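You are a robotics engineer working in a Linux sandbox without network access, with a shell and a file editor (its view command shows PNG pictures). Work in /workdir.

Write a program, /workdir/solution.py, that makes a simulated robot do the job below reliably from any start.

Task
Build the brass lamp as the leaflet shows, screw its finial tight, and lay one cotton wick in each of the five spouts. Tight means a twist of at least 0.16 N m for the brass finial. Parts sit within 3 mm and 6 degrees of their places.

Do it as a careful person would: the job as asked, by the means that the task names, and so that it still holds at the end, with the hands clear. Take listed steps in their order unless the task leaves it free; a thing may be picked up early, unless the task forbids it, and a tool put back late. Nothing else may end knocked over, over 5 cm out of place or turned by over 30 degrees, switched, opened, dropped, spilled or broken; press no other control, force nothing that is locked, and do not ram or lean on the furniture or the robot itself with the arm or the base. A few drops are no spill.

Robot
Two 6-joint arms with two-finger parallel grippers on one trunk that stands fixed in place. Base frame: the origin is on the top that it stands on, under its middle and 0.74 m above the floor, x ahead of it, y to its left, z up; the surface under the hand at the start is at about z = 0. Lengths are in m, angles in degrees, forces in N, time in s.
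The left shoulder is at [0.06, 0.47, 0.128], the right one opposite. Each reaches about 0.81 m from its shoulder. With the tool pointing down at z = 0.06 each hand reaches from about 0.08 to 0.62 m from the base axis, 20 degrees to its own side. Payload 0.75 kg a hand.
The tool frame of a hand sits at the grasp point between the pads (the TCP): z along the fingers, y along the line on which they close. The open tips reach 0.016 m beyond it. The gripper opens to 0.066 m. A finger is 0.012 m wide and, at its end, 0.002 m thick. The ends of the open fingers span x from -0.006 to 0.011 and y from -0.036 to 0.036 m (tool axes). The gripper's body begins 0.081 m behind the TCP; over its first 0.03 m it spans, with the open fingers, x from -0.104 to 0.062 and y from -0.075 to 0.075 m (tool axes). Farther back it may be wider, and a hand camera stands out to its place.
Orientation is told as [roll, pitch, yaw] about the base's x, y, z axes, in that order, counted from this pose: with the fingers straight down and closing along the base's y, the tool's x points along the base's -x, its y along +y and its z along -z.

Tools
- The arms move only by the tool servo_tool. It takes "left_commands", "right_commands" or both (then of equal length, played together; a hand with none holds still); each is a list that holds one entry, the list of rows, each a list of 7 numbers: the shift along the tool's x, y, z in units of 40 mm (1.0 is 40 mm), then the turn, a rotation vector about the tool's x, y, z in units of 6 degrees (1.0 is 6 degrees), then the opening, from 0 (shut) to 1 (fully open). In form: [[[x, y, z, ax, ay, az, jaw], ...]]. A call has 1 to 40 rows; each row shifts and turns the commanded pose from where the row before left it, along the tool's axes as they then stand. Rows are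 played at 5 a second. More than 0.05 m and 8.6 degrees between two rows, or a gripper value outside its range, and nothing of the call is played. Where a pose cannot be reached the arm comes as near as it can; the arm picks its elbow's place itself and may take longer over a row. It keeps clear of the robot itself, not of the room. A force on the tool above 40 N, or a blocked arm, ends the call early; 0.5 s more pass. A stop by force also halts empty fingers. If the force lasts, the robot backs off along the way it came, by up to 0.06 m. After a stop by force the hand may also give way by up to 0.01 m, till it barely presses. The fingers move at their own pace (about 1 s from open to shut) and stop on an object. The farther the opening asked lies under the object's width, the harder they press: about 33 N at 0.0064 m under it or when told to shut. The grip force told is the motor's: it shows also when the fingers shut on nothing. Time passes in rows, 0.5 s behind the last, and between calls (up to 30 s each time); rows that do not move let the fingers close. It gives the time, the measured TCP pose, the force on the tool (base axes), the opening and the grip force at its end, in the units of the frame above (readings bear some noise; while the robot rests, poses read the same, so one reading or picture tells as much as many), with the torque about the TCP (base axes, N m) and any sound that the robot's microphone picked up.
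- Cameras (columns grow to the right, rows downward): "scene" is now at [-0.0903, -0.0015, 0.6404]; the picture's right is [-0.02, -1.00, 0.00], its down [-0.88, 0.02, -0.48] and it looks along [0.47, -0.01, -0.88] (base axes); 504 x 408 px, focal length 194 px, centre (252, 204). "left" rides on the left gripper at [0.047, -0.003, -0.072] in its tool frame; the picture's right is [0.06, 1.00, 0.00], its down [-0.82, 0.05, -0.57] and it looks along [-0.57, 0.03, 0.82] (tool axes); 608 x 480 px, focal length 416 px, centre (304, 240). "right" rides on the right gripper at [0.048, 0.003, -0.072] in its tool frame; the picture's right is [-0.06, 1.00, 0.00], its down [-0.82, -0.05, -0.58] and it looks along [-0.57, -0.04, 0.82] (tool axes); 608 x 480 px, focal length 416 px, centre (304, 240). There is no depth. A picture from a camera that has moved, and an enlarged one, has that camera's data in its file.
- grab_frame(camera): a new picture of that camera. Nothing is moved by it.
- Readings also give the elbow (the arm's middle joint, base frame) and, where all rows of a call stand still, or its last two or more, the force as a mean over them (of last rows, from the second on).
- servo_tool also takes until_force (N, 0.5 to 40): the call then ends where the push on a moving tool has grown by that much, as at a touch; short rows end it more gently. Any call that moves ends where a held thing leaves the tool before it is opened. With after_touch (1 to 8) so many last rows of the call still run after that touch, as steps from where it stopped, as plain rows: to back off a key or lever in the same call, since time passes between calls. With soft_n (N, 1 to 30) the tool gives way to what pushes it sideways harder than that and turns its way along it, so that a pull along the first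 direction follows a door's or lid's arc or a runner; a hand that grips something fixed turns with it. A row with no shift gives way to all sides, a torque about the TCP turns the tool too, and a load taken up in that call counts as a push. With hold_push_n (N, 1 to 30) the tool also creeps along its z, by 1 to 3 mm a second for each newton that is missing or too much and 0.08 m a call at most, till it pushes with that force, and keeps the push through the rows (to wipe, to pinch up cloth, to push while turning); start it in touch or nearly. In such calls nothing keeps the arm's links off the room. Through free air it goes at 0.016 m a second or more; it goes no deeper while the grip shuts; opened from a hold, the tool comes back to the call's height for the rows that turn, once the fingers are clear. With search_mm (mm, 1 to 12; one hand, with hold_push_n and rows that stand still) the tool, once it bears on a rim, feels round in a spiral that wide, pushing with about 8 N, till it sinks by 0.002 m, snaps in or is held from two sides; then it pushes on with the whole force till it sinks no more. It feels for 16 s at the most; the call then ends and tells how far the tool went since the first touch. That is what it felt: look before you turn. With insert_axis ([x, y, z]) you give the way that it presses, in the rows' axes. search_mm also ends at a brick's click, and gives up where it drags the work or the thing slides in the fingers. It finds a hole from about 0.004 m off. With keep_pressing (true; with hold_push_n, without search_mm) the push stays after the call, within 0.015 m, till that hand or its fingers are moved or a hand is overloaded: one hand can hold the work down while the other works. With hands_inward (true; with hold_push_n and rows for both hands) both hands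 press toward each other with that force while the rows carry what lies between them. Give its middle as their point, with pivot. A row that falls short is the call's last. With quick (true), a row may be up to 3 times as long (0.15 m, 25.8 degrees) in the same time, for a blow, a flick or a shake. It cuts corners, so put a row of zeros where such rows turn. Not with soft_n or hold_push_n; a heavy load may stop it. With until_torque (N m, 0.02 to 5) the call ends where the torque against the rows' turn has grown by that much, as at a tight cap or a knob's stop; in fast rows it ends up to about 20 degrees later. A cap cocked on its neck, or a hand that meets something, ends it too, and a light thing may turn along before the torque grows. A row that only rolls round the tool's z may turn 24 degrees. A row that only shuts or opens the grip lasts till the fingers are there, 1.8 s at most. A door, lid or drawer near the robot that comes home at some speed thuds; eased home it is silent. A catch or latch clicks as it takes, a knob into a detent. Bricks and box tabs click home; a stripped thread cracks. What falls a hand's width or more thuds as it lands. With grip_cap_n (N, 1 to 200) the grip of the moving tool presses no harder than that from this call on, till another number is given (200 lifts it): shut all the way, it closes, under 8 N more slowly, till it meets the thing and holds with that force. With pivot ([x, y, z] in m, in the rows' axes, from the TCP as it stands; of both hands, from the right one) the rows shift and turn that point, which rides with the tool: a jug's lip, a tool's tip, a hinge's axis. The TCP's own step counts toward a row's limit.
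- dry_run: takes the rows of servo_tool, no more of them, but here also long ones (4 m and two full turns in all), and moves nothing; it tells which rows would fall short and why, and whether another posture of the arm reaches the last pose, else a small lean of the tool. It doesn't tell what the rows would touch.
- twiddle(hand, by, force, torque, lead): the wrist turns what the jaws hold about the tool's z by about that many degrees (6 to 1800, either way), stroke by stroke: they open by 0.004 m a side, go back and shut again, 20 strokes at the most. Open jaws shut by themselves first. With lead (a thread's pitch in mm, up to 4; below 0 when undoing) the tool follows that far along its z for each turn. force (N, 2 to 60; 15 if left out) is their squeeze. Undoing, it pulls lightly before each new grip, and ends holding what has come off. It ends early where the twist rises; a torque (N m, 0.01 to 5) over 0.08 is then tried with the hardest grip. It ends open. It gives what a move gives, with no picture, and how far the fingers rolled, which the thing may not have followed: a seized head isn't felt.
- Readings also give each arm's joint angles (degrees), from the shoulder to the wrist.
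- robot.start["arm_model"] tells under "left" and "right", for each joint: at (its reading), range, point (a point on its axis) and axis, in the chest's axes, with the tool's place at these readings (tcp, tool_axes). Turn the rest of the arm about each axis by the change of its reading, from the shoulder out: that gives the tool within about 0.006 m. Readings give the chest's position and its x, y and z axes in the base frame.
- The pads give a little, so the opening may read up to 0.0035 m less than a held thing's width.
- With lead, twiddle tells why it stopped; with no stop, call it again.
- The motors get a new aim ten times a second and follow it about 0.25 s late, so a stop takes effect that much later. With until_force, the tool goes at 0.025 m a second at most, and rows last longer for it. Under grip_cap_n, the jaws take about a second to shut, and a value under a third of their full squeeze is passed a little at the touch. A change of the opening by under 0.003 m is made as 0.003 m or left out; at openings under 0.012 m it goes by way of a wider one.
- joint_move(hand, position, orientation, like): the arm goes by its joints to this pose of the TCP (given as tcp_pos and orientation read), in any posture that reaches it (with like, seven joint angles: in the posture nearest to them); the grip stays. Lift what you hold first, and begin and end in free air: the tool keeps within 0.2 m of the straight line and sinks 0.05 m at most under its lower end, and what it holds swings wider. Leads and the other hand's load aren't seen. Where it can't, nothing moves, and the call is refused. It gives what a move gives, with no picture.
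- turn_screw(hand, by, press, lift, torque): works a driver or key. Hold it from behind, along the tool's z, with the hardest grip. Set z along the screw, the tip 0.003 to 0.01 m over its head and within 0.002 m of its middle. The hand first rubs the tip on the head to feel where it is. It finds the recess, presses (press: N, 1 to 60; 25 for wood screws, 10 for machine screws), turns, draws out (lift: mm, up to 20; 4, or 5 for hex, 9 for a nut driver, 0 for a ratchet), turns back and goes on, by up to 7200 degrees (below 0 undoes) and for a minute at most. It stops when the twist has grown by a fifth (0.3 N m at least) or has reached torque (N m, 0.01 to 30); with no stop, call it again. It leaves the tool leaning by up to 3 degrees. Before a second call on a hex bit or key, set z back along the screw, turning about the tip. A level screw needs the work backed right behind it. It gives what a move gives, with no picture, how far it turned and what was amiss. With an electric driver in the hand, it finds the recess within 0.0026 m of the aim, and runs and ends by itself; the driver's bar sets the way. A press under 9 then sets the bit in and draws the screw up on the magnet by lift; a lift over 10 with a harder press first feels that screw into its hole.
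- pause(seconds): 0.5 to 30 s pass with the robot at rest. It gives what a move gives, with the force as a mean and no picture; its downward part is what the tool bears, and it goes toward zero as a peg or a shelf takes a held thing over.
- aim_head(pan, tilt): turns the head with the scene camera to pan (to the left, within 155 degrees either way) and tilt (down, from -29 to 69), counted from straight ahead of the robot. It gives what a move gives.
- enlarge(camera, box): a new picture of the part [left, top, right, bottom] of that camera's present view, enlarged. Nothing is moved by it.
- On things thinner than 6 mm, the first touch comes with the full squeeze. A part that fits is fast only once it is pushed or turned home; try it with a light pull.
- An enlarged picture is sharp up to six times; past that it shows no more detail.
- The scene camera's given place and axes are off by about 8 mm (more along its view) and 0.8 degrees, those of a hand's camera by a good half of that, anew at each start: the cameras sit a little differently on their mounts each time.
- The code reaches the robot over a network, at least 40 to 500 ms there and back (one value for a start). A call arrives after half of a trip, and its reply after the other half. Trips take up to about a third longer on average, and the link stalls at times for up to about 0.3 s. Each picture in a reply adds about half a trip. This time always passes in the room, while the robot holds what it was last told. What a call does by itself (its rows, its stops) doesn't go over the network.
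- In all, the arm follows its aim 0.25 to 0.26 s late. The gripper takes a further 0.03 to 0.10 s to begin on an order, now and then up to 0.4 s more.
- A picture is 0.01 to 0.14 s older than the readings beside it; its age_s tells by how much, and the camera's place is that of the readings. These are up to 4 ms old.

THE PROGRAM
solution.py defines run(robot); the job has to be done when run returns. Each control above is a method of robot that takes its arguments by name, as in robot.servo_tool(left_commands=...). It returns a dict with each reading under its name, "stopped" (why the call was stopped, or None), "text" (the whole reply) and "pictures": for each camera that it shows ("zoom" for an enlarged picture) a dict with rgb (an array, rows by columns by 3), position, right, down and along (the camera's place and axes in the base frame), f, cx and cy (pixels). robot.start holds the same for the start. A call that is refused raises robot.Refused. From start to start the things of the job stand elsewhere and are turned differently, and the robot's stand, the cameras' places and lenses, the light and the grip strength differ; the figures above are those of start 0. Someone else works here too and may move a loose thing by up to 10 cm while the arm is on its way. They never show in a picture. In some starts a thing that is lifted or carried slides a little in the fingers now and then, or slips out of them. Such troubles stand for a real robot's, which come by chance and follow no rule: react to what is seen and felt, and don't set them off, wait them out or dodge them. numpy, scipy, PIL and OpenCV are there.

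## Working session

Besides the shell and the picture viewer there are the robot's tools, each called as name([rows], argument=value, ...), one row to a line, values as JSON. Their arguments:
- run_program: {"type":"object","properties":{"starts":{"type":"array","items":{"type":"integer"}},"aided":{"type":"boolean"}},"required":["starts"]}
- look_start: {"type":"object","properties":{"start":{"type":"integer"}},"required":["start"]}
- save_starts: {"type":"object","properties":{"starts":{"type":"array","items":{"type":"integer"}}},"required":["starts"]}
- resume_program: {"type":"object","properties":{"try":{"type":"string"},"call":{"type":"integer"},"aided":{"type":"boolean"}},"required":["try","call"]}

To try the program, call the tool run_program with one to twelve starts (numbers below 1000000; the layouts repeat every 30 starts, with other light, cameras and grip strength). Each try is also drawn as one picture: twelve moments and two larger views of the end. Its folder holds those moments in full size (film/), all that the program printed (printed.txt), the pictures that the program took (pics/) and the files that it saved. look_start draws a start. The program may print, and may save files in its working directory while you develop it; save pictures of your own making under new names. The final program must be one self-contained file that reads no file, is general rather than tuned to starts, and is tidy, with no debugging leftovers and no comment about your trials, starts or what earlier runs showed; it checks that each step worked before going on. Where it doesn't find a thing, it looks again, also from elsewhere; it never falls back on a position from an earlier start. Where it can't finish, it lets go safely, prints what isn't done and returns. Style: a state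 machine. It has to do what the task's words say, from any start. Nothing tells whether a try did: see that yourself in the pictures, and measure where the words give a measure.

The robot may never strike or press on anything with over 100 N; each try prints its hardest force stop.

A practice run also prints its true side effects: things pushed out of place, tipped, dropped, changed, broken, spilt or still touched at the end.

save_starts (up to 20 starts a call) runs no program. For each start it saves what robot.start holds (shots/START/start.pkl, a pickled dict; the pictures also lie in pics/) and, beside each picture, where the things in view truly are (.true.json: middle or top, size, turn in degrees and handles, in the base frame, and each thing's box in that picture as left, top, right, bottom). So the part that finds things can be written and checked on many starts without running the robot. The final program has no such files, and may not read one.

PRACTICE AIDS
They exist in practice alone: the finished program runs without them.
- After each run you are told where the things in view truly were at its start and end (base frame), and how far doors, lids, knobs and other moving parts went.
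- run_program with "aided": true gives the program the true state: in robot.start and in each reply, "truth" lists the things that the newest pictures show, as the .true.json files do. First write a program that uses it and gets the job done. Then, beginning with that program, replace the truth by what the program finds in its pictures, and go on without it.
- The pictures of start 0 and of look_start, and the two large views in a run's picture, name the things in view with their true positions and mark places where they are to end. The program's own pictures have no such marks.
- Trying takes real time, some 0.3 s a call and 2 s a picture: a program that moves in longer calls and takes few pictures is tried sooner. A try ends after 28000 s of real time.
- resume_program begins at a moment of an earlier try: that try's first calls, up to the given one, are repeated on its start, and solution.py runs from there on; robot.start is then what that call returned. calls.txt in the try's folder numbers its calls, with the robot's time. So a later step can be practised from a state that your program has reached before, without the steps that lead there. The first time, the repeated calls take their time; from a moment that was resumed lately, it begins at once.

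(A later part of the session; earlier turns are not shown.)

View /workdir/runs/021_start75/film.png

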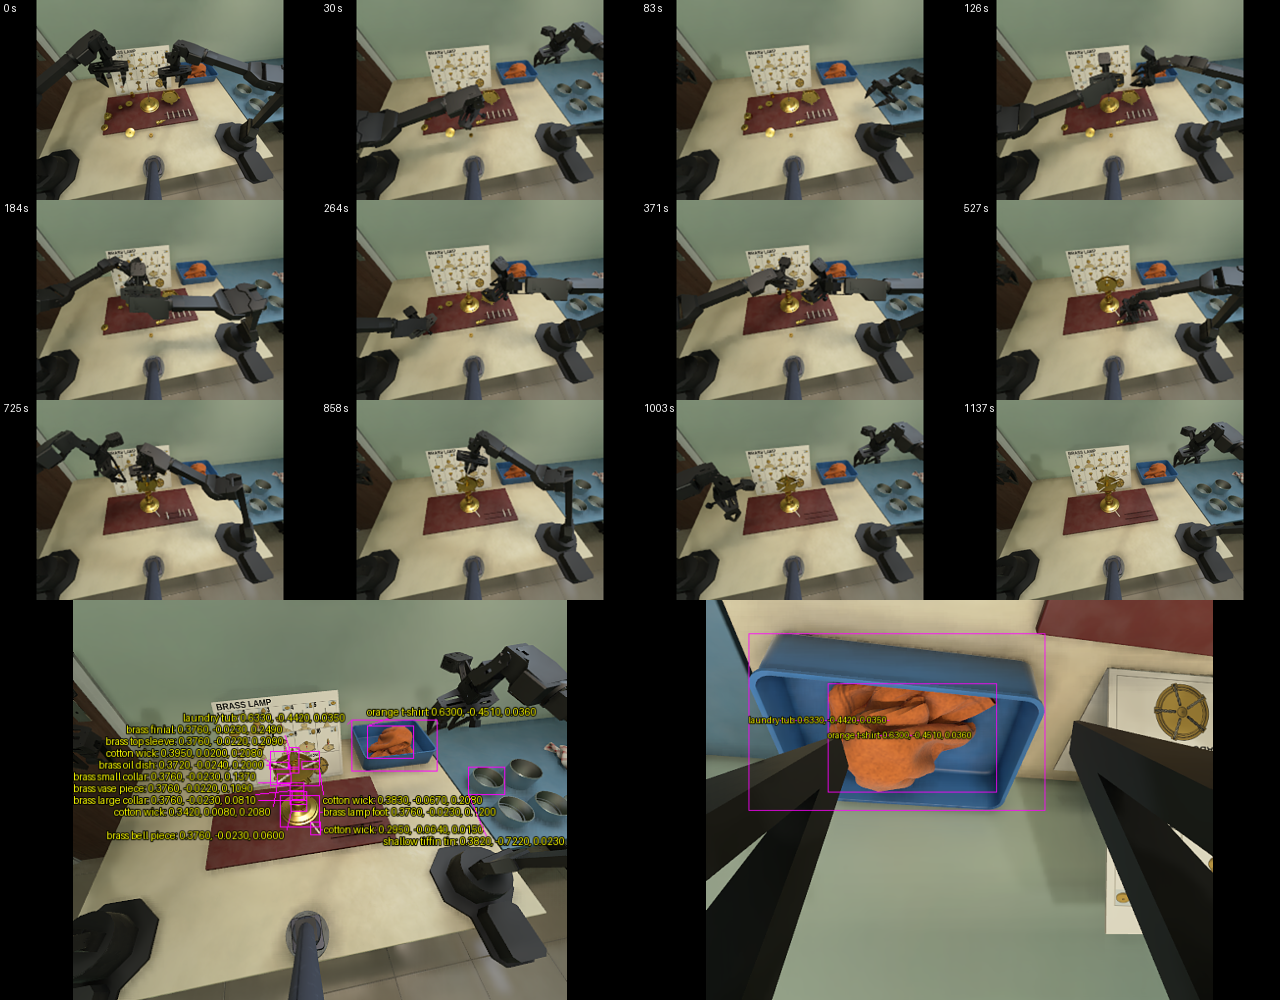

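```bash
cd /workdir; sed -n 205,300p runs/021_start75/printed.txt | grep -v "settle" | cut -c1-200
```

```text
[208   369]   down to -41.0 [-0.03  0.05  2.36] [5.6, -9.1, 1.2]
[209   370]   down to -55.0 [-0.    0.25  1.29] [5.1, -11.6, 0.3]
[210   371]   down to -64.2 [ 0.04  0.24 -0.13] [0.7, 0.0, 2.7]
[213   374] seated 0.72 116 [-0.2  -0.01 -0.1 ]
[213   374] STATE choose
[213   374] plan oil dish thread right 3.24 tilt 23.51 goal [0. 0. 1.] [ 49.   9. 120. -24.  35. -46.] [ 56.  10.  81.  -4.  66. -90.]
[213   374] STATE pick
[215   384] close look 0.85 [-0.46  0.1   0.83] [-0.28 -0.38 -0.63]
[218   389] closed 3.40 4.00 24.10
[220   391] in hand 0.22 0.31 54 [-0.54  0.27  3.06] [-0.46 -0.02 -1.96] 5.30
[220   391] STATE thread
[222   398]    TEXT servo_tool ['stopped in row 8 (right hand): the held thing left the tool; the commanded pose is now the measured one']
Setback: the right arm was stopped: stopped in row 8 (right hand): the held thing left the tool; the commanded pose is now the measured one
[222   398] STATE recover
[226   402] STATE survey
[230   407] foot again 0.76 62 [ 0.   -0.03 -0.1 ]
[230   407]    foot [386.56 -21.43  28.  ] 0.00 0.00
[230   407]    oil dish [ 340.58 -173.54   24.45] 0.41 0.93
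[230   407]    top sleeve [172.74  -4.41   8.93] 0.09 1.04
[230   407]    finial [241.88 -75.47  23.72] 90.43 0.83
[230   407]    wick [ 275.45 -122.13   23.2 ] 90.00 0.00
[230   407]    wick [ 275.67 -265.92   23.2 ] 90.00 0.00
[230   407]    wick [ 275.9  -230.92   23.2 ] 90.00 0.00
[230   407] STATE calibrate_arms
[230   407] STATE choose
[230   407] plan oil dish thread right 3.35 tilt 23.51 goal [0. 0. 1.] [ 63.   5. 126. -30.  40.  -4.] [ 66.  21.  66. -18.  80. -25.]
[230   407] STATE pick
[232   422] close look 0.77 [-0.15  1.05  0.78] [-0.1   0.01 -1.76]
[235   426] closed 3.40 4.00 23.80
[237   428] in hand 0.77 0.77 57 [ 4.05 -1.36 -5.55] [3.69 3.97 1.4 ] 3.40
[237   428] STATE thread
[239   432] in hand 0.71 0.71 58 [-0.05  0.95  0.28] [-0.02 -0.18  0.14] 3.40
[242   437]   sight left sup 0.52 n 121 rod 0.50 0.162 miss 1.81 (model 0.84) lean -1.2 (-0.2) dz -1.0 [-0.93 -0.36]
[244   440]   sight left sup 0.63 n 114 rod 0.40 0.173 miss 0.51 (model 0.99) lean -0.5 (-0.5) dz 0.5 [-0.88  0.48]
[244   440] aligned [0.28 1.06 0.24] (array([0.06, 1.  , 0.  ]), 0.00041236307279514145) lean [0.94 0.75]
[246   444]   down to -6.5 [-0.05  0.1  -0.75] [6.5, 13.2, 2.0]
[247   445]   down to -17.5 [-0.32  0.6   4.76] [5.4, 11.3, 3.8]
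[248   448]   wiggled [ -0.4   -0.45 -19.75] from -12.7
[249   450]   down to -29.0 [-0.17  0.3  -0.66] [4.8, 12.6, 0.9]
[250   452]   down to -40.0 [-0.02  0.42 -0.08] [6.1, 11.5, -0.2]
[253   454] seated 0.62 77 [-0.9  -0.66 -0.2 ]
[253   454] STATE choose
[253   454] plan top sleeve thread right 1.43 tilt 20.00 goal [0. 0. 1.] [ 76.  21. 105.   2.  35.  -4.] [53. 26. 57.  2. 79. -6.]
[253   454] STATE pick
[255   460] close look 0.95 [-0.32  1.08  0.03] [ 0.21 -0.09 -0.28]
[258   465] closed 21.30 23.00 24.30
[260   466] in hand 0.72 0.72 75 [ 0.08  0.73 -0.61] [-0.04  0.59  0.01] 21.30
[260   466] STATE thread
[262   472] in hand 0.67 0.67 76 [ 0.09  0.62 -0.16] [ 0.15  0.08 -0.06] 21.30
[264   473]   sight right sup 0.71 n 76 rod -0.40 0.263 miss -0.33 (model -0.75) lean -0.2 (-0.1) dz -0.0 [ 0.83 -0.55]
[266   479]   sight left sup 0.51 n 50 rod -0.20 0.227 miss -0.24 (model 0.77) lean 0.3 (-0.1) dz 0.4 [-0.75 -0.66]
[266   479] aligned [-0.64  0.42 -0.26] (array([-0.07,  1.  ,  0.  ]), 0.00028956235164200657) lean [-0.3  -0.04]
[269   483]   down to -6.5 [0.33 0.34 0.49] [8.0, 10.3, 5.1]
[270   484]   down to -17.5 [ 0.08 -0.05  2.62] [4.7, 7.9, 2.6]
[271   486]   down to -27.7 [0.33 0.14 0.44] [8.5, 11.2, 4.0]
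[274   490] seated 0.45 86 [-0.24  1.23 -0.11]
[274   490] STATE choose
[274   490] plan finial set_down right 4.00 tilt 65.00 goal [  -5.79 -239.5  -206.  ] [ 57.  14. 116.  30.  36. 116.] [ 59.  34. 100. -52.  92. 143.]
[274   490] STATE pick
[276   500] close look 0.72 [1.25 0.71 0.73] [-0.17 -0.02 -1.69]
[279   504] closed 22.80 23.60 23.90
[280   506]    TEXT servo_tool ['stopped in row 5 (right hand): the held thing left the tool; the commanded pose is now the measured one']
Setback: the right arm was stopped: stopped in row 5 (right hand): the held thing left the tool; the commanded pose is now the measured one
[280   506] STATE recover
[284   510] STATE survey
[289   518] foot again 0.76 62 [ 0.04 -0.01 -0.1 ]
[289   518]    foot [386.6  -21.43  28.  ] 0.00 0.00
[289   518]    finial [242.71 -78.21  23.7 ] 90.43 0.86
[289   518]    wick [ 283.9  -204.69   23.2 ] 90.00 0.00
[289   518]    wick [ 276.32 -122.24   23.2 ] 90.00 0.00
[289   518]    wick [ 275.93 -265.93   23.2 ] 90.00 0.00
[289   518]    wick [ 275.75 -230.95   23.2 ] 90.00 0.00
[289   518] STATE calibrate_arms
[289   518] STATE choose
[289   518] plan finial set_down right 4.02 tilt 65.00 goal [  -5.83 -239.49 -206.  ] [ 57.  14. 117.  31.  36. 114.] [ 59.  34. 100. -52.  92. 143.]
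[289   518] STATE pick
[291   525] close look 0.73 [1.41 0.68 0.66] [-0.17 -0.03 -1.68]
[294   530] closed 22.80 23.60 23.80
[296   531] in hand 0.73 0.73 108 [ 0.89 -0.23 -1.98] [ 0.15  1.79 -0.33] 22.80
[296   531] STATE set_down
[298   537] in hand 0.64 0.65 108 [ 0.24 -0.58 -0.44] [ 0.07  0.57 -0.16] 22.80
[302   544] STATE choose
[302   544] plan finial start_finial right 0.94 tilt 20.00 goal [ 0.  0. 11.] [  24.   19.  105.   20.   68. -125.] [54. 27. 49. -1. 85.  3.]
[302   544] STATE pick
[305   554] close look 0.76 [ 1.71 -5.2   0.74] [-0.38 -0.11  0.25]
```

```bash
cd /workdir; cat src/f_find.py
```

```text
# ---------------------------------------------------------------------------- finding things

def fit_part(edges, picture, pose, prior, search, screen=None):
    """Fits a part's edges within a search distance; screen holds balls that may hide some."""
    def outline(picture, pose):
        for points, normals, judge in edges(picture, pose):
            seen = slice(None) if screen is None else ~hidden_by(screen, picture.pose.p, points)
            yield points[seen], normals[seen], judge

    scale = picture.scale(pose.p)
    widest, finest = max(search * scale, 4), max(0.5 * MM * scale, 3)
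    reaches = np.geomspace(widest, finest, 2 + int(math.log2(1 + widest / finest)))
    return fit_outline(outline, [picture], pose, prior, [*reaches, finest])


def fit_carried(shape, picture, pose, rises, screen):
    """Fits a held part, starting from each of these heights above the pose till it fits well."""
    best = None
    for rise in rises:
        fit = fit_part(shape.outline, picture, pose.shifted(rise * UP), spread(2.5 * MM, 4 * DEG), 5 * MM, screen)
        if best is None or fit.support > best.support + 0.1:
            best = fit
        if best.support > 0.7:
            break
    return best


def bore_shows(shape, picture, pose):
    """How plainly a dark bore shows where the pose has one (0 to 1)."""
    for points, _, judge in shape.face_edges(pose.inverse().at(picture.pose.p)):
        if judge is hole_edge:
            rim = pose.apply(points)
            inner, outer = (picture.sample(picture.project(rim.mean(0) + size * (rim - rim.mean(0))))
                            for size in (0.5, 1.6))
            return hole_edge(inner, outer).mean()
    return 0.0


def fit_resting(shape, picture, pose, world, search):
    """The best fit of a part that lies on the board, on the table or across an edge."""
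    way = unit(pose.at(shape.middle) - picture.pose.p)
    starts, edge = [(pose, 0.3 * DEG)], world.nearest_edge(shape, world.rested(shape, pose, way))
    if edge is not None:
        middle = Pose(pose.at(shape.middle), np.eye(3))
        starts += [(middle @ Pose(np.zeros(3), turn(edge, lean * DEG)) @ middle.inverse() @ pose, 6 * DEG)
                   for lean in (0, -20, 20)]
    fits = []
    for pose, lean in starts:
        prior = spread(np.array([search, search, 0.7 * MM]), np.array([lean, lean, 15 * DEG]))
        for width in (search, search / 3):
            fit = fit_part(shape.outline, picture, world.rested(shape, pose, way), prior, width)
            pose = fit.pose
        fits.append(Part(shape, pose, fit.support + 0.15 * bore_shows(shape, picture, pose)
                         - 0.07 * (lean > 1 * DEG)))
        if fits[0].score > 0.95:
            break
    return max(fits, key=lambda part: part.score)


def brass_blobs(picture, world, known):
    """The brass areas of the work area, less the known parts: (corner, mask, spot) of each."""
    mask = is_brass(picture.rgb) > 0.5
    for part in known:
        mask &= part.shape.paint(picture, part.pose, np.zeros(mask.shape, np.uint8)) == 0
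    mask[rows, columns] = world.in_work_area(picture.on_level(np.column_stack([columns, rows]), 0.02))
    labels, _ = ndimage.label(ndimage.binary_opening(ndimage.binary_fill_holes(mask), iterations=2))
    for label, box in enumerate(ndimage.find_objects(labels), 1):
        corner, blob = np.array([box[1].start, box[0].start]), labels[box] == label
        yield corner, blob, picture.on_level(corner + np.argwhere(blob).mean(0)[::-1], 0.025)


def match_silhouettes(picture, corner, blob, spot, shapes):
    """The shapes and resting poses whose silhouettes best match a brass area."""
    scale = picture.scale(spot)
    zoom, border, area = min(1.0, 700 / scale), int(0.012 * scale), blob.sum() / scale ** 2
    padded = cv2.resize(np.pad(blob, border).astype(np.float32), None, fx=zoom, fy=zoom,
                        interpolation=cv2.INTER_AREA)
    matches = []
    for shape in shapes:
        half = int(1.35 * math.hypot(shape.radius, shape.height / 2) * scale * zoom) + 4
        for axes in shape.resting_axes() if area > shape.radius * shape.height else ():
            pose = Pose(spot - axes @ shape.middle, axes)
            inside = shape.paint(picture, pose, np.zeros((2 * half + 1,) * 2, np.uint8), zoom,
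                                 picture.project(spot) - half / zoom)
            around = cv2.dilate(inside, np.ones((5, 5), np.uint8)) - inside
            kernel = inside / inside.sum() - 0.6 * around / max(around.sum(), 1)
            response = cv2.filter2D(padded, -1, kernel, borderType=cv2.BORDER_CONSTANT)
            _, score, _, place = cv2.minMaxLoc(response)
            middle = picture.on_level((np.array(place) + 0.5) / zoom - 0.5 + corner - border, 0.025)
            matches.append(Part(shape, pose.shifted(middle - spot), score + 0.04 * (axes[2, 2] > 0.99)))
    kept = []
    for match in sorted(matches, key=lambda match: -match.score):
        if match.score > max(0.55, kept[0].score - 0.15 if kept else 0) and len(kept) < 6 and all(
                other.shape is not match.shape or angle_between(match.pose.axis, other.pose.axis) > 0.7
                for other in kept):
            kept.append(match)
    return kept


def recognise(pictures, shapes, world, known=()):
    """Finds at most one part of each shape among the brass things in these pictures."""
    found = []
    for least in (0.8, 0.68, 0.58):
        missing = [shape for shape in shapes if all(part.shape is not shape for part in found)]
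        candidates, spots = [], []
        for picture in pictures if missing else ():
            for corner, blob, spot in brass_blobs(picture, world, [*known, *found]):
                whole = corner.min() > 1 and np.all(corner + blob.shape[::-1] < picture.size - 1)
                if any(norm(spot - other) < 0.01 for other in spots) or (least > 0.7 and not whole):
                    continue
                spots += [spot] * bool(whole)
                for match in match_silhouettes(picture, corner, blob, spot, missing):
                    part = fit_resting(match.shape, picture, match.pose, world, 4 * MM)
                    part.score = 0.6 * part.score + 0.4 * match.score
                    candidates.append((part, picture))
        for part, picture in sorted(candidates, key=lambda entry: -entry[0].score):
            taken, own = np.zeros((2, *picture.rgb.shape[:2]), np.uint8)
            for other in found:
                other.shape.paint(picture, other.pose, taken)
            part.shape.paint(picture, part.pose, own)
            if (part.score > least and (own & taken).sum() < 0.4 * own.sum()
                    and all(other.shape is not part.shape for other in found)):
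                found.append(part)
    return found


def is_cotton(rgb):
    return (rgb[..., 1] > 70) & (redness(rgb) < 0.2) & (yellowness(rgb) < 0.3)


def find_wicks(picture, world):
    """The wicks that lie on the board."""
    mask = is_cotton(picture.rgb) & ~ndimage.binary_dilation(
        ndimage.binary_opening(is_brass(picture.rgb) > 0.5, iterations=2), iterations=2)
    local = world.on_board(picture.on_level(np.column_stack([columns, rows]), BOARD_TOP))
    mask[rows, columns] = np.all(np.abs(local[:, :2]) < BOARD_HALF - 2 * MM, 1)
    labels, _ = ndimage.label(ndimage.binary_closing(mask, iterations=2))
    for label, box in enumerate(ndimage.find_objects(labels), 1):
        rows, columns = np.nonzero(labels[box] == label)
        if len(rows) < 40:
            continue
        pixels = np.column_stack([columns + box[1].start, rows + box[0].start])
        on_rails = (world.rails is None
                    or world.rails_distance(picture.on_level(pixels.mean(0), RAIL_TOP)) < RAIL_OFFSET)
        height = (RAIL_TOP if on_rails else BOARD_TOP) + WICK.radius
        points = picture.on_level(pixels, height)
        centre = points.mean(0)
        along = np.linalg.eigh(np.cov(points.T))[1][:, 2]
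        ends = np.percentile((points - centre) @ along, [0.5, 99.5])
        width = np.std((points - centre) @ np.cross(UP, along))
        if (abs(np.ptp(ends) - WICK.height) < 0.009 and 1.1 * MM < width < 3 * MM
                and not world.behind_lamp(picture.pose.p, centre)):
            yield Part(WICK, Pose.along(centre + (ends.mean() - WICK.height / 2) * along, along))


def wick_ends(picture, pose):
    eye = pose.inverse().at(picture.pose.p)
    for end, outward in ((0 * UP, -UP), (WICK.height * UP, UP)):
        across = unit(np.cross(eye - end, UP))
        points = end + np.outer(np.linspace(-2, 2, 7) * MM, across)
        normals = sight_normals(eye, points, across, outward)
        yield pose.apply(points + 1.5 * MM * unit(flat(normals))), normals @ pose.R.T, cotton_edge


def fit_held_wick(picture, pose, screen):
    """Fits the ends of a wick that the fingers leave free only along its length."""
    prior = spread(np.array([0.5, 0.5, 3]) * MM, 0.3 * DEG)
    axes = np.kron(np.eye(2), pose.R)
    return fit_part(wick_ends, picture, pose, axes @ prior @ axes.T, 6 * MM, screen)


def cotton_on_brass(picture):
    """For each pixel, how much it looks like cotton rather than brass or glare (0 to 1)."""
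    green = ndimage.grey_opening(picture.rgb[..., 1], 7)
    glare = ramp(green / ndimage.maximum_filter(cv2.medianBlur(green, 5), 121), 0.94, 0.98)
    return is_grey(picture.rgb) * (1 - glare)


def lying_in_dish(middle, along):
    """The pose of a wick that lies there: on the dish's floor, in a spout or across the rim."""
    seat = WICK_SEATS[0]
    steps = np.linspace(-0.5, 0.5, 27) * WICK.height
    points = flat(middle) + np.outer(steps, along)
    radius = norm(points)
    aside = radius * np.abs(wrap(5 * np.arctan2(points[:, 1], points[:, 0]))) / 5
    spout = (radius > 50 * MM) * (radius - seat.p[0]) * seat.axis[2] / seat.axis[0]
    rim = np.interp(radius, np.array([48, 53, 58, 61]) * MM, [0, 13 * MM, 13 * MM, 0])
    heights = seat.p[2] + np.where(aside < 5 * MM, spout, rim)
    slopes = np.arange(-0.5, 0.5, 0.01)
    lowest = np.max(heights - np.outer(slopes, steps), 1)
    best = np.argmin(lowest + 1 * MM * np.abs(slopes))
    axis = unit(along + slopes[best] * UP)
    return Pose.along(flat(middle) + lowest[best] * UP - WICK.height / 2 * axis, axis)


def wicks_in_dish(picture, dish):
    """The poses, in the dish's axes, of the wicks that a picture from above shows in it."""
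    seat, cell = WICK_SEATS[0], 0.5 * MM

    def square(half):
        line = np.arange(-round(half / cell), round(half / cell) + 1) * cell
        return np.stack(np.meshgrid(line, line, [0.0]), -1)[:, :, 0]

    def raised(points):
        """At the height of a seated wick's axis."""
        heights = seat.p[2] + seat.axis[2] / seat.axis[0] * np.maximum(norm(flat(points)) - seat.p[0], 0)
        return flat(points) + heights[..., None] * UP

    def template(yaw):
        along, across, _ = np.moveaxis(np.abs(square(0.032) @ turn(UP, yaw)), -1, 0)
        beyond = (along - WICK.height * seat.axis[0] / 2) / MM
        core = ramp(across / MM, 2.7, 2.2)
        inside = core * ramp(beyond, 0.25, -0.25)
        caps = core * ramp(beyond, 4, 3.5) - inside
        flanks = (beyond < 0) * ramp(np.abs(across / MM - 4.6), 1.2, 0.7)
        return (inside - caps - flanks) / inside.sum()

    grid = raised(square(0.085))
    finial = FINIAL.paint(picture, dish.shifted((SEATS[FINIAL] - SEATS[DISH]) * UP),
                          np.zeros(picture.rgb.shape[:2], np.uint8))
    evidence = cv2.remap(np.float32((cotton_on_brass(picture) - 0.4) * (1 - finial)),
                         np.float32(picture.project(dish.apply(grid))), None, cv2.INTER_LINEAR)
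    yaws = np.arange(0, 180, 1.5) * DEG
    responses = np.array([cv2.filter2D(evidence, -1, template(yaw)) for yaw in yaws])
    scores = responses.max(0) * (norm(flat(grid)) < DISH.radius)
    for _ in range(5):
        place = np.unravel_index(np.argmax(scores), scores.shape)
        log("  wick score", scores[place])  # dev
        if scores[place] < 0.42:
            return
        middle, along = flat(grid[place]), heading(yaws[np.argmax(responses[:, place[0], place[1]])])
        along *= math.copysign(1, along @ middle)
        reach = WICK.height / 2 * along
        scores[rod_distance(flat(grid), middle - reach, middle + reach) < 5 * MM] = 0
        yield lying_in_dish(middle - 0.4 * MM * along, along)  # the raised end looks a little long


def rod_offset(picture, foot, heights, search, screen):
    """How far aside the rod stands in a picture: direction, distance and edge strength."""
    aside = unit(np.cross(foot + heights[0] * UP - picture.pose.p, UP))
    step = 0.1 * MM
    offsets = np.arange(-round(search / step) - 40, round(search / step) + 41) * step
    points = foot + np.arange(*heights, 0.25 * MM)[:, None, None] * UP + offsets[:, None] * aside
    points = points[picture.shows(points).all(1)
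                    & ~hidden_by(screen, picture.pose.p, points[:, len(offsets) // 2])]
    if len(points) < 16:
        return aside, 0.0, 0.0
    strip = ndimage.uniform_filter1d(np.log(picture.sample(picture.project(points)) + 12), 8, axis=0)
    edges = np.sqrt(np.minimum(norm(strip[:, 4:] - strip[:, :-4]), 0.3)).mean(0) ** 2
    half = round((THREAD_RADIUS if heights[0] > ROD_TOP - 1.5 * THREAD_LENGTH else ROD_RADIUS) / step)
    pairs = ndimage.gaussian_filter1d(np.sqrt(edges[2 * half:] * edges[:-2 * half]), 1.5)
    best = np.argmax(pairs)
    return aside, offsets[best + half + 2], pairs[best]
```

```bash
cd /workdir; cat src/g_plan.py
```

```text
# ---------------------------------------------------------------------------- planning

def posture_cost(arm, q):
    """Low for postures in which the arm moves freely and precisely, infinite if forbidden."""
    _, _, elbow, forearm, wrist, hand = np.moveaxis(np.abs(q) / DEG, -1, 0)
    cost = (2 * ramp(wrist, 35, 11) + ramp(wrist, 112, 124) + 3 * ramp(elbow, 40, 20)
            + 2 * ramp(elbow, 140, 156) + (forearm / 90) ** 2 + ramp(hand, 130, 171))
    for shunned in arm.shunned:
        cost = cost + 4 * ramp(norm(q - shunned), 45 * DEG, 15 * DEG)
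    return np.where(arm.linkage.allows(q, 4 * DEG), cost, np.inf)


def rate(world, arm, stages, width=FULL_OPENING, skip=(), others=None, room=1 * MM):
    """The cost of passing the tool through the stages, each a list of candidate poses.

    It is infinite where a pose is out of reach or leaves less than room to something.
    """
    q = np.stack([arm.joints(stage) for stage in stages], 1)
    cost = posture_cost(arm, q).max(1)
    cost[np.abs(np.diff(q, axis=1)).max((1, 2), initial=0) > 70 * DEG] = np.inf
    for stage in range(len(stages)):
        left = np.nonzero(np.isfinite(cost))[0]
        for some in np.array_split(left, 1 + len(left) // 300) if len(left) else ():
            balls = arm_balls(arm, q[some, stage], width)
            ground, furniture, parts = world.gaps(balls, skip).min(-1)
            gap = np.minimum.reduce([furniture, parts, own_gap(arm, q[some, stage]) + room + 0.008])
            if others is not None:
                gap = np.minimum(gap, ball_gaps(balls, others).min(-1) - 0.016)
            clear = (gap > room) & (ground > room / 2)
            cost[some] += np.where(clear, 3 * ramp(gap, room + 0.012, room) / len(stages), np.inf)
    return cost


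def backed_off(tool, distance=0.05):
    """The pose from which the tool approaches a grasp, and to which it withdraws."""
    return tool.shifted(distance * (0.15 * UP - tool.axis))


@dataclass
class Transfer:
    """How an arm takes a part (grip: the tool in the part's axes) and where it lets it go.

    start is the part's pose, turned by whichever of its symmetries suits the grip. The
    fingers come with the given opening and stop at width.
    """
    cost: float
    arm: Arm
    part: Part
    start: Pose
    grip: Pose
    opening: float
    width: float
    goal: Pose


def plan_transfer(world, arms, part, grasps, goals, goal_costs, hover):
    """The cheapest way to bring a part to one of the goals, coming down from the height hover.

    The fingers open less wide where there is no room for more.
    """
    shape, best = part.shape, None
    grasps = [(grip, width) for grip, width in grasps
              if np.min(shape.distance(grip.apply(hand_balls(width + 3 * MM)[:, :3]))
                        - hand_balls(width)[:, 3]) > -0.5 * MM]
    grips, width = Pose.stack([grip for grip, _ in grasps]), max(width for _, width in grasps)
    turns = Pose.upright(np.zeros(3), shape.spins())
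    if shape.reversible:
        over = Pose(shape.height * UP, turn(X, math.pi)) @ turns
        turns = Pose(np.vstack([turns.p, over.p]), np.vstack([turns.R, over.R]))

    def askew(tools):
        """A cost for fingers that don't close level with each other."""
        return (np.maximum(np.abs(tools.R[:, 2, 1]) - abs(grips.R[0, 2, 1]), 0) / 0.25) ** 2

    def placing_costs(arm, start, grip):
        places = goals @ grip
        rise = np.outer(hover - goals.p[:, 2], UP)
        stages = [places, backed_off(places, shape.withdrawal), places.shifted(rise / 2),
                  places.shifted(rise)]
        way = np.nan_to_num(norm(arm.joints(places) - arm.joints(start @ grip)))
        return goal_costs + askew(places) + rate(world, arm, stages, width + shape.play, [part]) + way / 4

    picks = (part.pose @ turns @ grips[:, None]).flattened()
    stages = [picks, backed_off(picks, 0.025), backed_off(picks), picks.shifted(0.04 * UP)]
    for opening in (width + 16 * MM, width + 8 * MM)[int(part.in_dish):]:
        for arm in arms:
            crossing = 3 * ramp(-arm.side * part.middle[1], -0.05, 0.2)
            pick_costs = askew(picks) + crossing + rate(world, arm, stages, opening, [part])
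            pick_costs = pick_costs.reshape(len(grasps), -1)
            for index in np.argsort(pick_costs.min(1)):
                if pick_costs[index].min() >= (best.cost if best else np.inf):
                    break
                grip, start = grips[index], part.pose @ turns[np.argmin(pick_costs[index])]
                costs = pick_costs[index].min() + placing_costs(arm, start, grip)
                if costs.min() < (best.cost if best else np.inf):
                    best = Transfer(costs.min(), arm, part, start, grip, opening, width,
                                    goals[np.argmin(costs)])
        if best:
            return best
    return None


def spout_costs(world, arms, yaws):
    """For each turn of the dish on the rod, how hard its farthest spout is to reach with a wick."""
    seats = Pose.upright(world.rod(SEATS[DISH] + 0.04), yaws)[:, None] @ WICK_SEATS
    costs = []
    for tilt, roll in itertools.product((-90, -75, 75, 90), (-20, -10, 0, 10, 20)):
        rolled = Pose.upright(np.zeros(3), (roll + 180 * (tilt < 0)) * DEG)
        tools = seats @ rolled @ next(WICK.grasps([tilt]))[0]
        costs += [posture_cost(arm, arm.joints(tools)) + (roll / 12) ** 2 for arm in arms]
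    return np.minimum(np.min(costs, 0), 12).max(1)


def plan_threading(world, arms, part):
    """To the rod; where the hand can't follow all the way, the part slides the rest."""
    slides = np.array([1, 10, 20, 30, 40, 55])[:, None] * MM
    spins = np.arange(0, 360, 10) * DEG
    goals = Pose.upright(world.rod(SEATS[part.shape] + slides[..., None]), spins).flattened()
    costs = slides / 0.012 + (spout_costs(world, arms, spins) if part.shape is DISH else 0 * spins)
    return plan_transfer(world, arms, part, part.shape.grasps(range(-30, 61, 5)), goals,
                         costs.ravel(), ROD_TOP + 0.02)


def plan_wick(world, arms, wick, seat):
    """To its seat in the dish, rolled about its length if that helps.

    The deeper grip is preferred, and a higher drop is the last resort.
    """
    goals = seat @ Pose.upright(np.zeros(3), np.arange(0, 360, 10) * DEG)
    tilts = [*range(-90, -44, 5), *range(45, 96, 5)]
    grasps = list(WICK.grasps(tilts))
    deep, shallow, best = grasps[:len(tilts)], grasps[len(tilts):], None
    for some, drop, cost in ((deep, 0.7, 0), (shallow, 0.7, 1.5), (shallow, 4, 6)):
        if best is None or best.cost > 2 * cost:
            plan = plan_transfer(world, arms, wick, some, goals.shifted(drop * MM * UP), cost,
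                                 seat.p[2] + 0.04)
            best = min(filter(None, (best, plan)), key=lambda plan: plan.cost, default=None)
    return best


@dataclass
class Stroke:
    """How an arm turns the finial: with the tool at this tilt, half either way from a heading."""
    arm: Arm
    tilt: int
    yaw: float
    half: float

    @property
    def step(self):
        """The turn per row that keeps the wrist at an easy pace."""
        return min(22 * DEG, 0.065 / max(math.sin(self.tilt * DEG), 0.01))

    @property
    def pace(self):
        return self.half / (20 + 4 * self.half / self.step)

    def tool(self, point):
        """The tool's pose in the middle of a stroke, with the finial's foot at that point."""
        return Pose.upright(point, self.yaw) @ next(FINIAL.grasps([self.tilt]))[0]


def plan_strokes(world, arms, skip):
    """The longest sweep about the rod for each arm and each tilt, the quickest first."""
    yaws, strokes = np.arange(0, 360, 5) * DEG, []
    for arm in arms:
        for tilt in range(0, 41, 5):
            stages = [Stroke(arm, tilt, yaws, 0).tool(world.rod(z)) for z in (ROD_TOP + 5 * MM, SEATS[FINIAL])]
            q = arm.joints(stages[0])
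            free = np.isfinite(rate(world, arm, stages, 2 * FINIAL.radius + FINIAL.play, skip))
            free &= (q[:, 2] > 27 * DEG) & (q[:, 4] > 20 * DEG)
            onward = free & np.roll(free, -1) & (np.abs(np.roll(q, -1, 0) - q).max(1) < 15 * DEG)
            runs = [np.argmin(np.roll(onward, -first)) for first in range(len(yaws))]
            half = min(max(runs) * 2.5 * DEG, 150 * DEG)
            if half > 15 * DEG:
                strokes.append(Stroke(arm, tilt, yaws[np.argmax(runs)] + max(runs) * 2.5 * DEG, half))
    return sorted(strokes, key=lambda stroke: -stroke.pace)


def plan_screwing(world, stroke, part):
    """To the rod's tip, held as the stroke needs it."""
    goals = Pose.upright(world.rod(ROD_TOP), np.array([stroke.yaw]))
    return plan_transfer(world, [stroke.arm], part, [next(FINIAL.grasps([stroke.tilt]))], goals, 0.0,
                         ROD_TOP + 0.02)


def free_spots(world, part, taker, count=10):
    """Roomy places on the board, near the lamp or near the arm that is to take the part next."""
    grid = np.stack(np.meshgrid(np.arange(-0.1, 0.091, 0.03), np.arange(-0.24, 0.241, 0.03), BOARD_TOP), -1)
    spots = world.board.apply(grid.reshape(-1, 3))
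    size = max(part.shape.radius, part.shape.height / 2) + 0.01
    gap = np.minimum(world.parts_distance(spots + 0.015 * UP, [part]), world.rails_distance(spots)) - size
    cost = 2 * ramp(gap, 0.045, 0) + norm(flat(spots - world.foot.pose.p)) / 0.15
    if taker:
        cost += 8 * ramp(norm(flat(spots - taker.linkage.shoulder)), 0.35, 0.65)
    order = [index for index in np.argsort(cost) if gap[index] > 0]
    chosen = []
    for index in order:
        if len(chosen) < count and all(norm(spots[index] - spots[other]) > 0.05 for other in chosen):
            chosen.append(index)
    return spots[chosen], cost[chosen]


def plan_standing(world, arms, part, taker=None):
    """To a free place on the board, upright."""
    spots, costs = free_spots(world, part, taker)
    goals = Pose.upright(spots[:, None], np.arange(0, 360, 20) * DEG).flattened()
    return plan_transfer(world, arms, part, part.shape.grasps(range(-60, 71, 5)), goals,
                         np.repeat(costs, 18), 0.06)


def plan_laying(world, arms, part, taker=None):
    """To a free place, on its side with its top toward a shoulder, where it is easily stood up."""
    shape, goals, goal_costs = part.shape, [], []
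    tilt = shape.rests[np.argmin(np.abs(shape.rests - math.pi / 2))]
    for spot, cost in zip(*free_spots(world, part, taker)):
        toward = min((arm.linkage.shoulder - spot for arm in arms), key=norm)
        for yaw in math.atan2(toward[1], toward[0]) + np.array([-30, 30]) * DEG:
            for spin in (0, math.pi):
                axes = turn(UP, yaw) @ turn(Y, tilt) @ turn(UP, spin)
                goals.append(world.rested(shape, Pose(spot + 0.03 * UP - axes @ shape.middle, axes)))
                goal_costs.append(cost)
    return plan_transfer(world, arms, part, shape.grasps(range(-170, 181, 10)), Pose.stack(goals),
                         np.array(goal_costs), 0.07)


def viewpoints(arm, targets, yaws, tilts, distances, dip=0.0):
    """Tool poses whose camera has a target at dip beyond its middle, away from the fingers."""
    mount = arm.calibration.mount
    offsets = mount.p + np.outer(distances, turn(Y, dip) @ mount.axis)
    axes = tool_axes(np.radians(yaws)[:, None], np.radians(tilts)).reshape(-1, 1, 3, 3)
    return Pose(np.reshape(targets, (-1, 1, 1, 3)) - (axes @ offsets[..., None])[..., 0], axes).flattened()


def plan_calibration(world, arm, random, count=7):
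    """Postures that look at the board's corners and edges and differ as much as they can."""
    spots = np.array([[-1, 1, 0], [1, 1, 0], [-1, 0.4, 0], [1, 0.3, 0]]) * [*BOARD_HALF, 0] * [1, arm.side, 1]
    poses = viewpoints(arm, world.board.apply(spots), range(0, 360, 20), (-10, 10, 30, 45), (0.2, 0.3), 8 * DEG)
    cost = rate(world, arm, [poses], room=0.035) + 0.5 * random.random(len(poses.p))
    cost[poses.p[:, 2] < 0.08] = np.inf
    q = arm.joints(poses[cost < min(cost.min() + 2.5, 1e3)])
    chosen = [arm.q]
    for _ in range(count if len(q) else 0):
        apart = norm((q[:, None] - np.array(chosen)) * [1.5, 1.5, 1, 1, 1, 0.5]).min(1)
        chosen.append(q[np.argmax(apart)])
    tour, chosen = chosen[:1], chosen[1:]
    while chosen:
        tour.append(chosen.pop(np.argmin(norm(np.array(chosen) - tour[-1]))))
    return tour[1:]


def plan_view(world, arm, target, tilts, distances, dip=8 * DEG):
    """The easiest posture from which the camera sees the target, or None."""
    poses = viewpoints(arm, target, range(0, 360, 20), tilts, distances, dip)
    cost = rate(world, arm, [poses], room=0.02)
    return arm.joints(poses[np.argmin(cost)]) if np.isfinite(cost.min()) else None


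def plan_watching(world, arm, slopes, points, others, later, screen, wanted):
    """A posture from which the camera sees the points at the rod's tip from the side.

    slopes are the angles (degrees) at which it may look down, and the view should show offsets
    along wanted. others are balls to keep clear of, later those it had better keep clear of,
    and screen those that may hide the points.
    """
    target = world.rod(ROD_TOP + 0.01)
    poses = viewpoints(arm, target, range(0, 360, 10), 47 - np.array(slopes), (0.19, 0.23), 8 * DEG)
    poses = Pose(np.vstack([poses.p, arm.pose.p]), np.vstack([poses.R, arm.pose.R[None]]))
    cost = rate(world, arm, [poses], others=others, room=0.008)
    cameras = poses @ arm.calibration.mount
    sights = target - cameras.p
    slope = angle_between(sights[-1], UP) / DEG - 90
    stays = (angle_between(cameras.axis[-1], sights[-1]) < 12 * DEG and norm(sights[-1]) < 0.25
             and min(slopes) - 3 < slope < max(slopes) + 3)
    cost[-1] += -2 if stays else np.inf
    across = norm(np.cross(unit(flat(sights)), wanted))
    cost += norm(wanted) * (6 * ramp(across, 0.95, 0.5) + 20 * ramp(across, 0.5, 0))
    q = arm.joints(poses)
    for index in np.nonzero(np.isfinite(cost))[0]:
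        cost[index] += 5 * hidden_by(screen, cameras.p[index], points).mean() + 5 * in_the_way(arm, q[index], later)
    if not np.isfinite(cost.min()):
        raise Setback(f"the {arm.name} hand finds no place to watch the rod from")
    return q[np.argmin(cost)]


def waypoints_near(arm, ends, random, count=70):
    """Random postures round each end of a route and above the way between them."""
    sizes = random.choice([0.02, 0.04, 0.08], (count, 1))
    twists = sizes * (random.normal(size=(count, 6)) * [1, 1, 0.7, 3, 3, 3] + [0, 0, 1.2, 0, 0, 0])
    twists[:3] = np.outer([0.05, 0.12, 0.2], [0, 0, 1, 0, 0, 0])
    between = ends[0] + random.random((count, 6)) * (ends[1] - ends[0])
    between += random.random((count, 1)) * (np.radians([0, -25, 100, 0, 85, 0]) - between) * [0, 1, 1, 1, 1, 0]
    between[:, 0] += random.normal(size=count) * 20 * DEG
    q = np.vstack([between] + [arm.joints(arm.calibration.tool(end).nudged(twists)) for end in ends])
    return q[arm.linkage.allows(q)]


def plan_route(world, arm, goal, others, room, random):
    """Waypoints that take the arm to the goal's joint angles, or None."""
    def measure(q):
        balls = arm_balls(arm, q, max(arm.width, arm.jaw), arm.held)
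        return balls[..., :3], np.vstack([world.gaps(balls), [ball_gaps(balls, others) - 0.01]])

    def free(q):
        """Where every ball keeps the room, or gains on what little it has at the ends."""
        places, gaps = measure(q)
        needed = np.minimum(*(gap - 2 * MM + 0.25 * norm(places - place) for place, gap in zip(
            end_places, np.moveaxis(end_gaps, 1, 0)[:, :, None])))
        return (own_gap(arm, q) > own_room) & np.all(gaps > np.minimum(needed, room), (0, 2))

    def obstacle(a, b):
        """A posture between a and b that isn't free, or None."""
        path = np.linspace(a, b, 3 + int(np.abs(b - a) @ [0.5, 0.5, 0.4, 0.2, 0.2, 0.1] / 0.02))[1:-1]
        for some in (path[::5], path):
            blocked = some[~free(some)]
            if len(blocked):
                return blocked[len(blocked) // 2]
        return None

    ends = np.array([arm.q, goal])
    end_places, end_gaps = measure(ends)
    own_room = min(0, own_gap(arm, ends).min() - 3 * MM)
    if obstacle(*ends) is None:
        return ends[1:]
    nodes = waypoints_near(arm, ends, random)
    nodes = np.vstack([ends, nodes[free(nodes)]])
    weights = np.array([2, 2, 2, 1, 1, 0.5])
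    starts = (nodes * weights)[:, None]
    stops = starts.swapaxes(0, 1)
    straight = ramp(nodes[:, 2], 50 * DEG, 25 * DEG)  # a straight arm feels forces that aren't there
    lengths = norm(stops - starts) + 0.3 + straight + straight[:, None]
    checked = np.zeros(lengths.shape, bool)
    for _ in range(150):
        onward, route = dijkstra(lengths, indices=1, return_predecessors=True)[1], [0]
        if onward[0] < 0:
            break
        while route[-1] != 1:
            route.append(onward[route[-1]])
        for a, b in sorted(zip(route, route[1:]), key=min):
            blocked = None if checked[a, b] else obstacle(nodes[a], nodes[b])
            if blocked is not None:
                lengths[a, b] = lengths[b, a] = np.inf
                lengths += 0.3 * ~checked * ramp(rod_distance(blocked * weights, starts, stops), 0.35, 0)
                break
            checked[a, b] = checked[b, a] = True
        else:
            return nodes[route[1:]]
    return None
```

```bash
cd /workdir; cat src/e_world.py; sed -n 1,60p dev/rec.py
```

```text
# ---------------------------------------------------------------------------- the room

@dataclass(eq=False)
class Part:
    """A part and its pose: in the room or, while it is held, in the tool's axes."""
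    shape: Shape
    pose: Pose
    score: float = 0.0

    @property
    def middle(self):
        return self.pose.at(self.shape.middle)

    @property
    def in_dish(self):
        return self.middle[2] > SEATS[DISH]


def balls_in(low, high, radius):
    """Balls (x, y, z, radius) that fill a box; all given in mm."""
    lines = [np.linspace(a + radius, b - radius, 1 + math.ceil((b - a - 2 * radius) / (1.7 * radius + 1)))
             for a, b in zip(low, high)]
    return np.stack(np.meshgrid(*lines, [radius]), -1).reshape(-1, 4) * MM


def moved_balls(pose, balls):
    points = pose.apply(balls[..., :3])
    return np.concatenate([points, np.broadcast_to(balls[..., 3:], points.shape[:-1] + (1,))], -1)


FINGER_BALLS = np.vstack([
    balls_in((back, 0, z - half), (front, 2 * half, z + half), half) for z, back, front, half in (
        (15, -1.5, 7.7, 1), (11, -3, 9, 1.8), (6, -5, 10, 3), (-1, -7, 12, 4.5), (-11, -11, 14, 7),
        (-24, -16, 18, 9.5), (-40, -24, 22, 13), (-57, -29, 25, 15))])
BODY_BALLS = np.vstack([
    balls_in((-34, -77, -104), (22, 77, -70), 12),
    balls_in((-110, -28, -142), (-54, 28, -89), 14),
    balls_in((24, -23, -106), (66, 23, -68), 14),
    balls_in((-62, -18, -136), (-26, 18, -100), 18)])
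WRIST_BALLS = balls_in((-38, -38, -235), (38, 38, -95), 38)


def hand_balls(width):
    finger = FINGER_BALLS + [0, width / 2, 0, 0]
    return np.vstack([finger, finger * [1, -1, 1, 1], BODY_BALLS, WRIST_BALLS])


def link_balls(arm, q):
    """Balls along the upper arm and the forearm."""
    elbow, wrist, _, _ = arm.linkage.chain(q + arm.calibration.offsets)
    shoulder = arm.linkage.shoulder
    points = np.stack([a + share * (b - a) for a, b in ((shoulder, elbow), (elbow, wrist))
                       for share in (0.17, 0.33, 0.5, 0.67, 0.83, 1)][2:], -2)
    balls = np.concatenate([points, np.full(points.shape[:-1] + (1,), 0.04)], -1)
    return moved_balls(arm.calibration.base, balls)


def arm_balls(arm, q, width=FULL_OPENING, held=None):
    """The links, the hand and what it holds, as balls in the room."""
    hand = hand_balls(width)
    if held:
        hand = np.vstack([hand, moved_balls(held.pose, held.shape.balls())])
    return np.concatenate([link_balls(arm, q), moved_balls(arm.calibration.tool(q), hand)], -2)


def ball_gaps(these, those):
    """The gap between each of these balls and the nearest of those."""
    those = np.swapaxes(those, -1, -2)
    squares = (np.sum(these[..., :3] ** 2, -1, keepdims=True) - 2 * these[..., :3] @ those[..., :3, :]
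               + np.sum(those[..., :3, :] ** 2, -2, keepdims=True))
    return (np.sqrt(np.maximum(squares, 0)) - these[..., 3:] - those[..., 3:, :]).min(-1)


def own_gap(arm, q):
    """The gap between the hand's body and the arm that carries it."""
    body = moved_balls(arm.calibration.tool(q), BODY_BALLS)
    return ball_gaps(link_balls(arm, q)[..., :-1, :], body).min(-1)


def in_the_way(arm, q, balls):
    return ball_gaps(arm_balls(arm, q), balls).min() < 0.02


def hidden_by(balls, eye, points):
    """Which points lie behind any of the balls, seen from the eye."""
    rays, centres = points - eye, balls[:, :3] - eye
    depth = unit(rays) @ centres.T
    aside = np.sum(centres ** 2, -1) - depth ** 2
    return np.any((aside < balls[:, 3] ** 2) & (depth > 0.02) & (depth < norm(rays)[:, None]), 1)


class World:
    """What is known of the room: the board, the loose parts and the lamp as far as built."""
    POST = np.array([[0, 0, -0.05], [0, 0, 0.05], [-0.08, 0, 0.65]])

    def __init__(self, board):
        self.board, self.stand = board, np.zeros(3)  # stand: where the robot's base frame truly lies
        self.loose, self.built = [], []
        self.foot = self.rails = None
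        self.doubtful = None  # a part that should be on the rod but hasn't been seen there

    @property
    def parts(self):
        return [part for part in [self.foot, self.doubtful, *self.built, *self.loose] if part]

    def confirm(self):
        self.built.append(self.doubtful)
        self.doubtful = None

    def on_board(self, points):
        return (points - self.board.p) @ self.board.R

    def rod(self, height):
        return flat(self.foot.pose.p) + height * UP

    def placed(self, shape):
        return next((part for part in self.built if part.shape is shape), None)

    def move_lamp(self, point):
        """Notes a new place of the foot, and so of all that sits on it."""
        for part in self.parts[1:]:
            if part.in_dish or part not in self.loose:
                part.pose = part.pose.shifted(flat(point - self.foot.pose.p))
        self.foot = Part(FOOT, Pose.upright(flat(point) + BOARD_TOP * UP))

    def empty_seats(self):
        """Where the wicks are to lie in the spouts that have none yet."""
        seats = self.placed(DISH).pose @ WICK_SEATS
        wicks = [part.middle for part in self.built if part.shape is WICK]
        return [seats[k] for k in range(5) if all(norm(seats[k].at(WICK.middle) - wick) > 0.02 for wick in wicks)]

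    def behind_lamp(self, eye, point):
        """Whether the foot or the dish is in the way from the eye to a point on the board."""
        share = (SEATS[DISH] + 0.022 - point[2]) / (eye[2] - point[2])
        if self.placed(DISH) and share < 1 and norm(flat(point + share * (eye - point) - self.rod(0))) < 0.08:
            return True
        return norm(flat(point - self.rod(0))) < FOOT.radius

    def in_work_area(self, points):
        x, y = np.moveaxis(self.on_board(points)[..., :2], -1, 0)
        return (x > -0.3) & (x < BOARD_HALF[0] + 0.035) & (np.abs(y) < BOARD_HALF[1] + 0.1)

    def rails_distance(self, points):
        if self.rails is None:
            return np.inf
        return box_distance(np.abs(self.on_board(points) - self.rails), RAIL_OFFSET * X, RAIL_HALF)

    def ground_distance(self, points):
        local = self.on_board(points)
        board = box_distance(local, UP * (BOARD_TOP - 0.05), np.append(BOARD_HALF, 0.05))
        return np.minimum(np.minimum(local[..., 2], board), self.rails_distance(points))

    def furniture_distance(self, points):
        """From the camera post, the arms' bases, the leaflet and what stands behind the board."""
        local = self.on_board(points)
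        behind = local[..., 0] - BOARD_HALF[0] - 8 * MM
        leaflet = np.maximum.reduce([0.94 * (0.364 * local[..., 2] - behind), local[..., 2] - 0.27,
                                     np.abs(local[..., 1]) - 0.33])
        points = points - self.stand
        mirrored = np.abs(points) * Y + points * (X + UP)
        return np.minimum.reduce([
            leaflet, np.maximum(-behind + 0.01, local[..., 2] - 0.12),
            rod_distance(points, *self.POST[:2]) - 0.054, rod_distance(points, *self.POST[1:]) - 0.04,
            box_distance(mirrored, np.array([0, 0.47, 0]), np.array([0.135, 0.075, 0.02])),
            box_distance(mirrored, np.array([0.06, 0.47, 0.08]), np.array([0.05, 0.05, 0.08]))])

    def parts_distance(self, points, skip=()):
        """From the rod and the parts, up to 0.1 m."""
        distance = np.full(points.shape[:-1], 0.1)
        if self.foot and self.foot not in skip:
            rod = rod_distance(points, self.rod(0.03), self.rod(ROD_TOP - ROD_RADIUS)) - ROD_RADIUS
            distance = np.minimum(distance, rod)
        for part in self.parts:
            if part not in skip:
                size = max(part.shape.radius, part.shape.height / 2)
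                near = np.sum((points - part.middle) ** 2, -1) < (size + 0.08) ** 2
                local = (points[near] - part.pose.p) @ part.pose.R
                distance[near] = np.minimum(distance[near], part.shape.distance(local))
        return distance

    def gaps(self, balls, skip=()):
        """Each ball's gaps to the ground, to the furniture and to the parts."""
        points = balls[..., :3]
        return np.array([self.ground_distance(points), self.furniture_distance(points),
                         self.parts_distance(points, skip)]) - balls[..., 3]

    def rested(self, shape, pose, way=-UP):
        """The pose shifted along a downward direction until the part touches the ground."""
        points = shape.rings().reshape(-1, 3)
        for _ in range(6):
            gap = self.ground_distance(pose.apply(points)).min()
            pose = pose.shifted(way * gap / max(-way[2], 0.3))
        return pose

    def nearest_edge(self, shape, pose):
        """The direction of a board edge that the part may be leaning on, or None."""
        beyond = np.abs(self.on_board(pose.apply(shape.rings().reshape(-1, 3)))[:, :2]) - BOARD_HALF
        if beyond.max(1).min() > 6 * MM or beyond.max() < -2 * MM:
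            return None
        return self.board.R[:, 1 - np.argmax(beyond.max(0))]


exec(open('/workdir/dev/load.py').read())
sys.path.insert(0,'/workdir/dev')
from mont import mont
from PIL import Image
class Run:
    def __init__(self,tag):
        self.dir=(glob.glob(f'/workdir/runs/{tag}')+glob.glob(f'/workdir/runs/{tag}*'))[0]; d=pickle.load(open(self.dir+'/rec.pkl','rb'))
        self.start,self.record,self.kept,self.state,self.snaps=d['start'],d['record'],d['kept'],d.get('state'),d.get('snaps')
        files=sorted(f for f in glob.glob(self.dir+'/pics/*.png') if not os.path.basename(f).startswith('000'))
        files.sort(key=lambda f:int(os.path.basename(f).split('_')[0]))
        calls=[i+1 for i,r in enumerate(self.record) if not isinstance(r[2],str) and r[2].get('pictures')]
        self.files=dict(zip(calls,files[len(files)-len(calls):]))
    def data(self,call):
        p=dict(list(self.record[call-1][2]['pictures'].values())[0]); p['rgb']=np.array(Image.open(self.files[call]).convert('RGB')); return p
    def picture(self,entry):
        _,call,p,R=entry; pic=Picture(self.data(call)); pic.pose=Pose(p,R); return pic
    def job(self,call=1e9):
        return thaw(pickle.loads(zlib.decompress([x for x in self.snaps if x[0]<=call][-1][2])),Rb(),{})
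    def arms(self):
        rb=Rb(); rb.start=self.start; arms={h:Arm(rb,h) for h in('left','right')}
        for h in arms:
            arms[h].calibration.told_mount=Pose(*self.state['mount'][h]); arms[h].calibration.set(self.state['cal'][h])
        return arms
    def show(self,calls,cols=3,scale=1.0,out='/workdir/pics/a.png'):
        ims=[]
        for c in calls:
            a=self.record[c-1][1]; rgb=self.data(c)['rgb']
            rgb=(255*(rgb/255)**0.75).astype(np.uint8)
            ims.append(rgb if a.get('camera')=='scene' else np.ascontiguousarray(rgb[::-1,::-1]))
        mont(ims,out,cols,scale,['%d %s'%(c,self.record[c-1][1].get('camera')) for c in calls])
P=lambda e:Pose(e[1],e[2])
def draw(p,groups,flip=True,k=1):
    im=cv2.resize((255*(p.rgb/255)**0.7).astype(np.uint8),None,fx=k,fy=k,interpolation=cv2.INTER_CUBIC)
    for pts,n,j in groups:
        for u in p.project(pts): cv2.circle(im,tuple(np.int32((u+0.5)*k*8-4).tolist()),12,(0,255,255) if j is brass_edge else (0,255,0),-1,cv2.LINE_AA,3)
    return np.ascontiguousarray(im[::-1,::-1]) if flip else im
if __name__=='__main__':
    r=Run(sys.argv[1])
    if len(sys.argv)>2: r.show([int(c) for c in sys.argv[2].split(',')],int(sys.argv[3]) if len(sys.argv)>3 else 3,float(sys.argv[4]) if len(sys.argv)>4 else 1)
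    else: print(list(r.files))
def world_of(r):
    s=r.state; W=World(Pose(*s['board'])); W.rails=s['rails']; mk=lambda t:Part(SHAPES[t[0]],Pose(t[1],t[2]))
    W.foot=mk(s['foot']); W.loose=[mk(t) for t in s['loose']]; W.built=[mk(t) for t in s['built']]; return W
```

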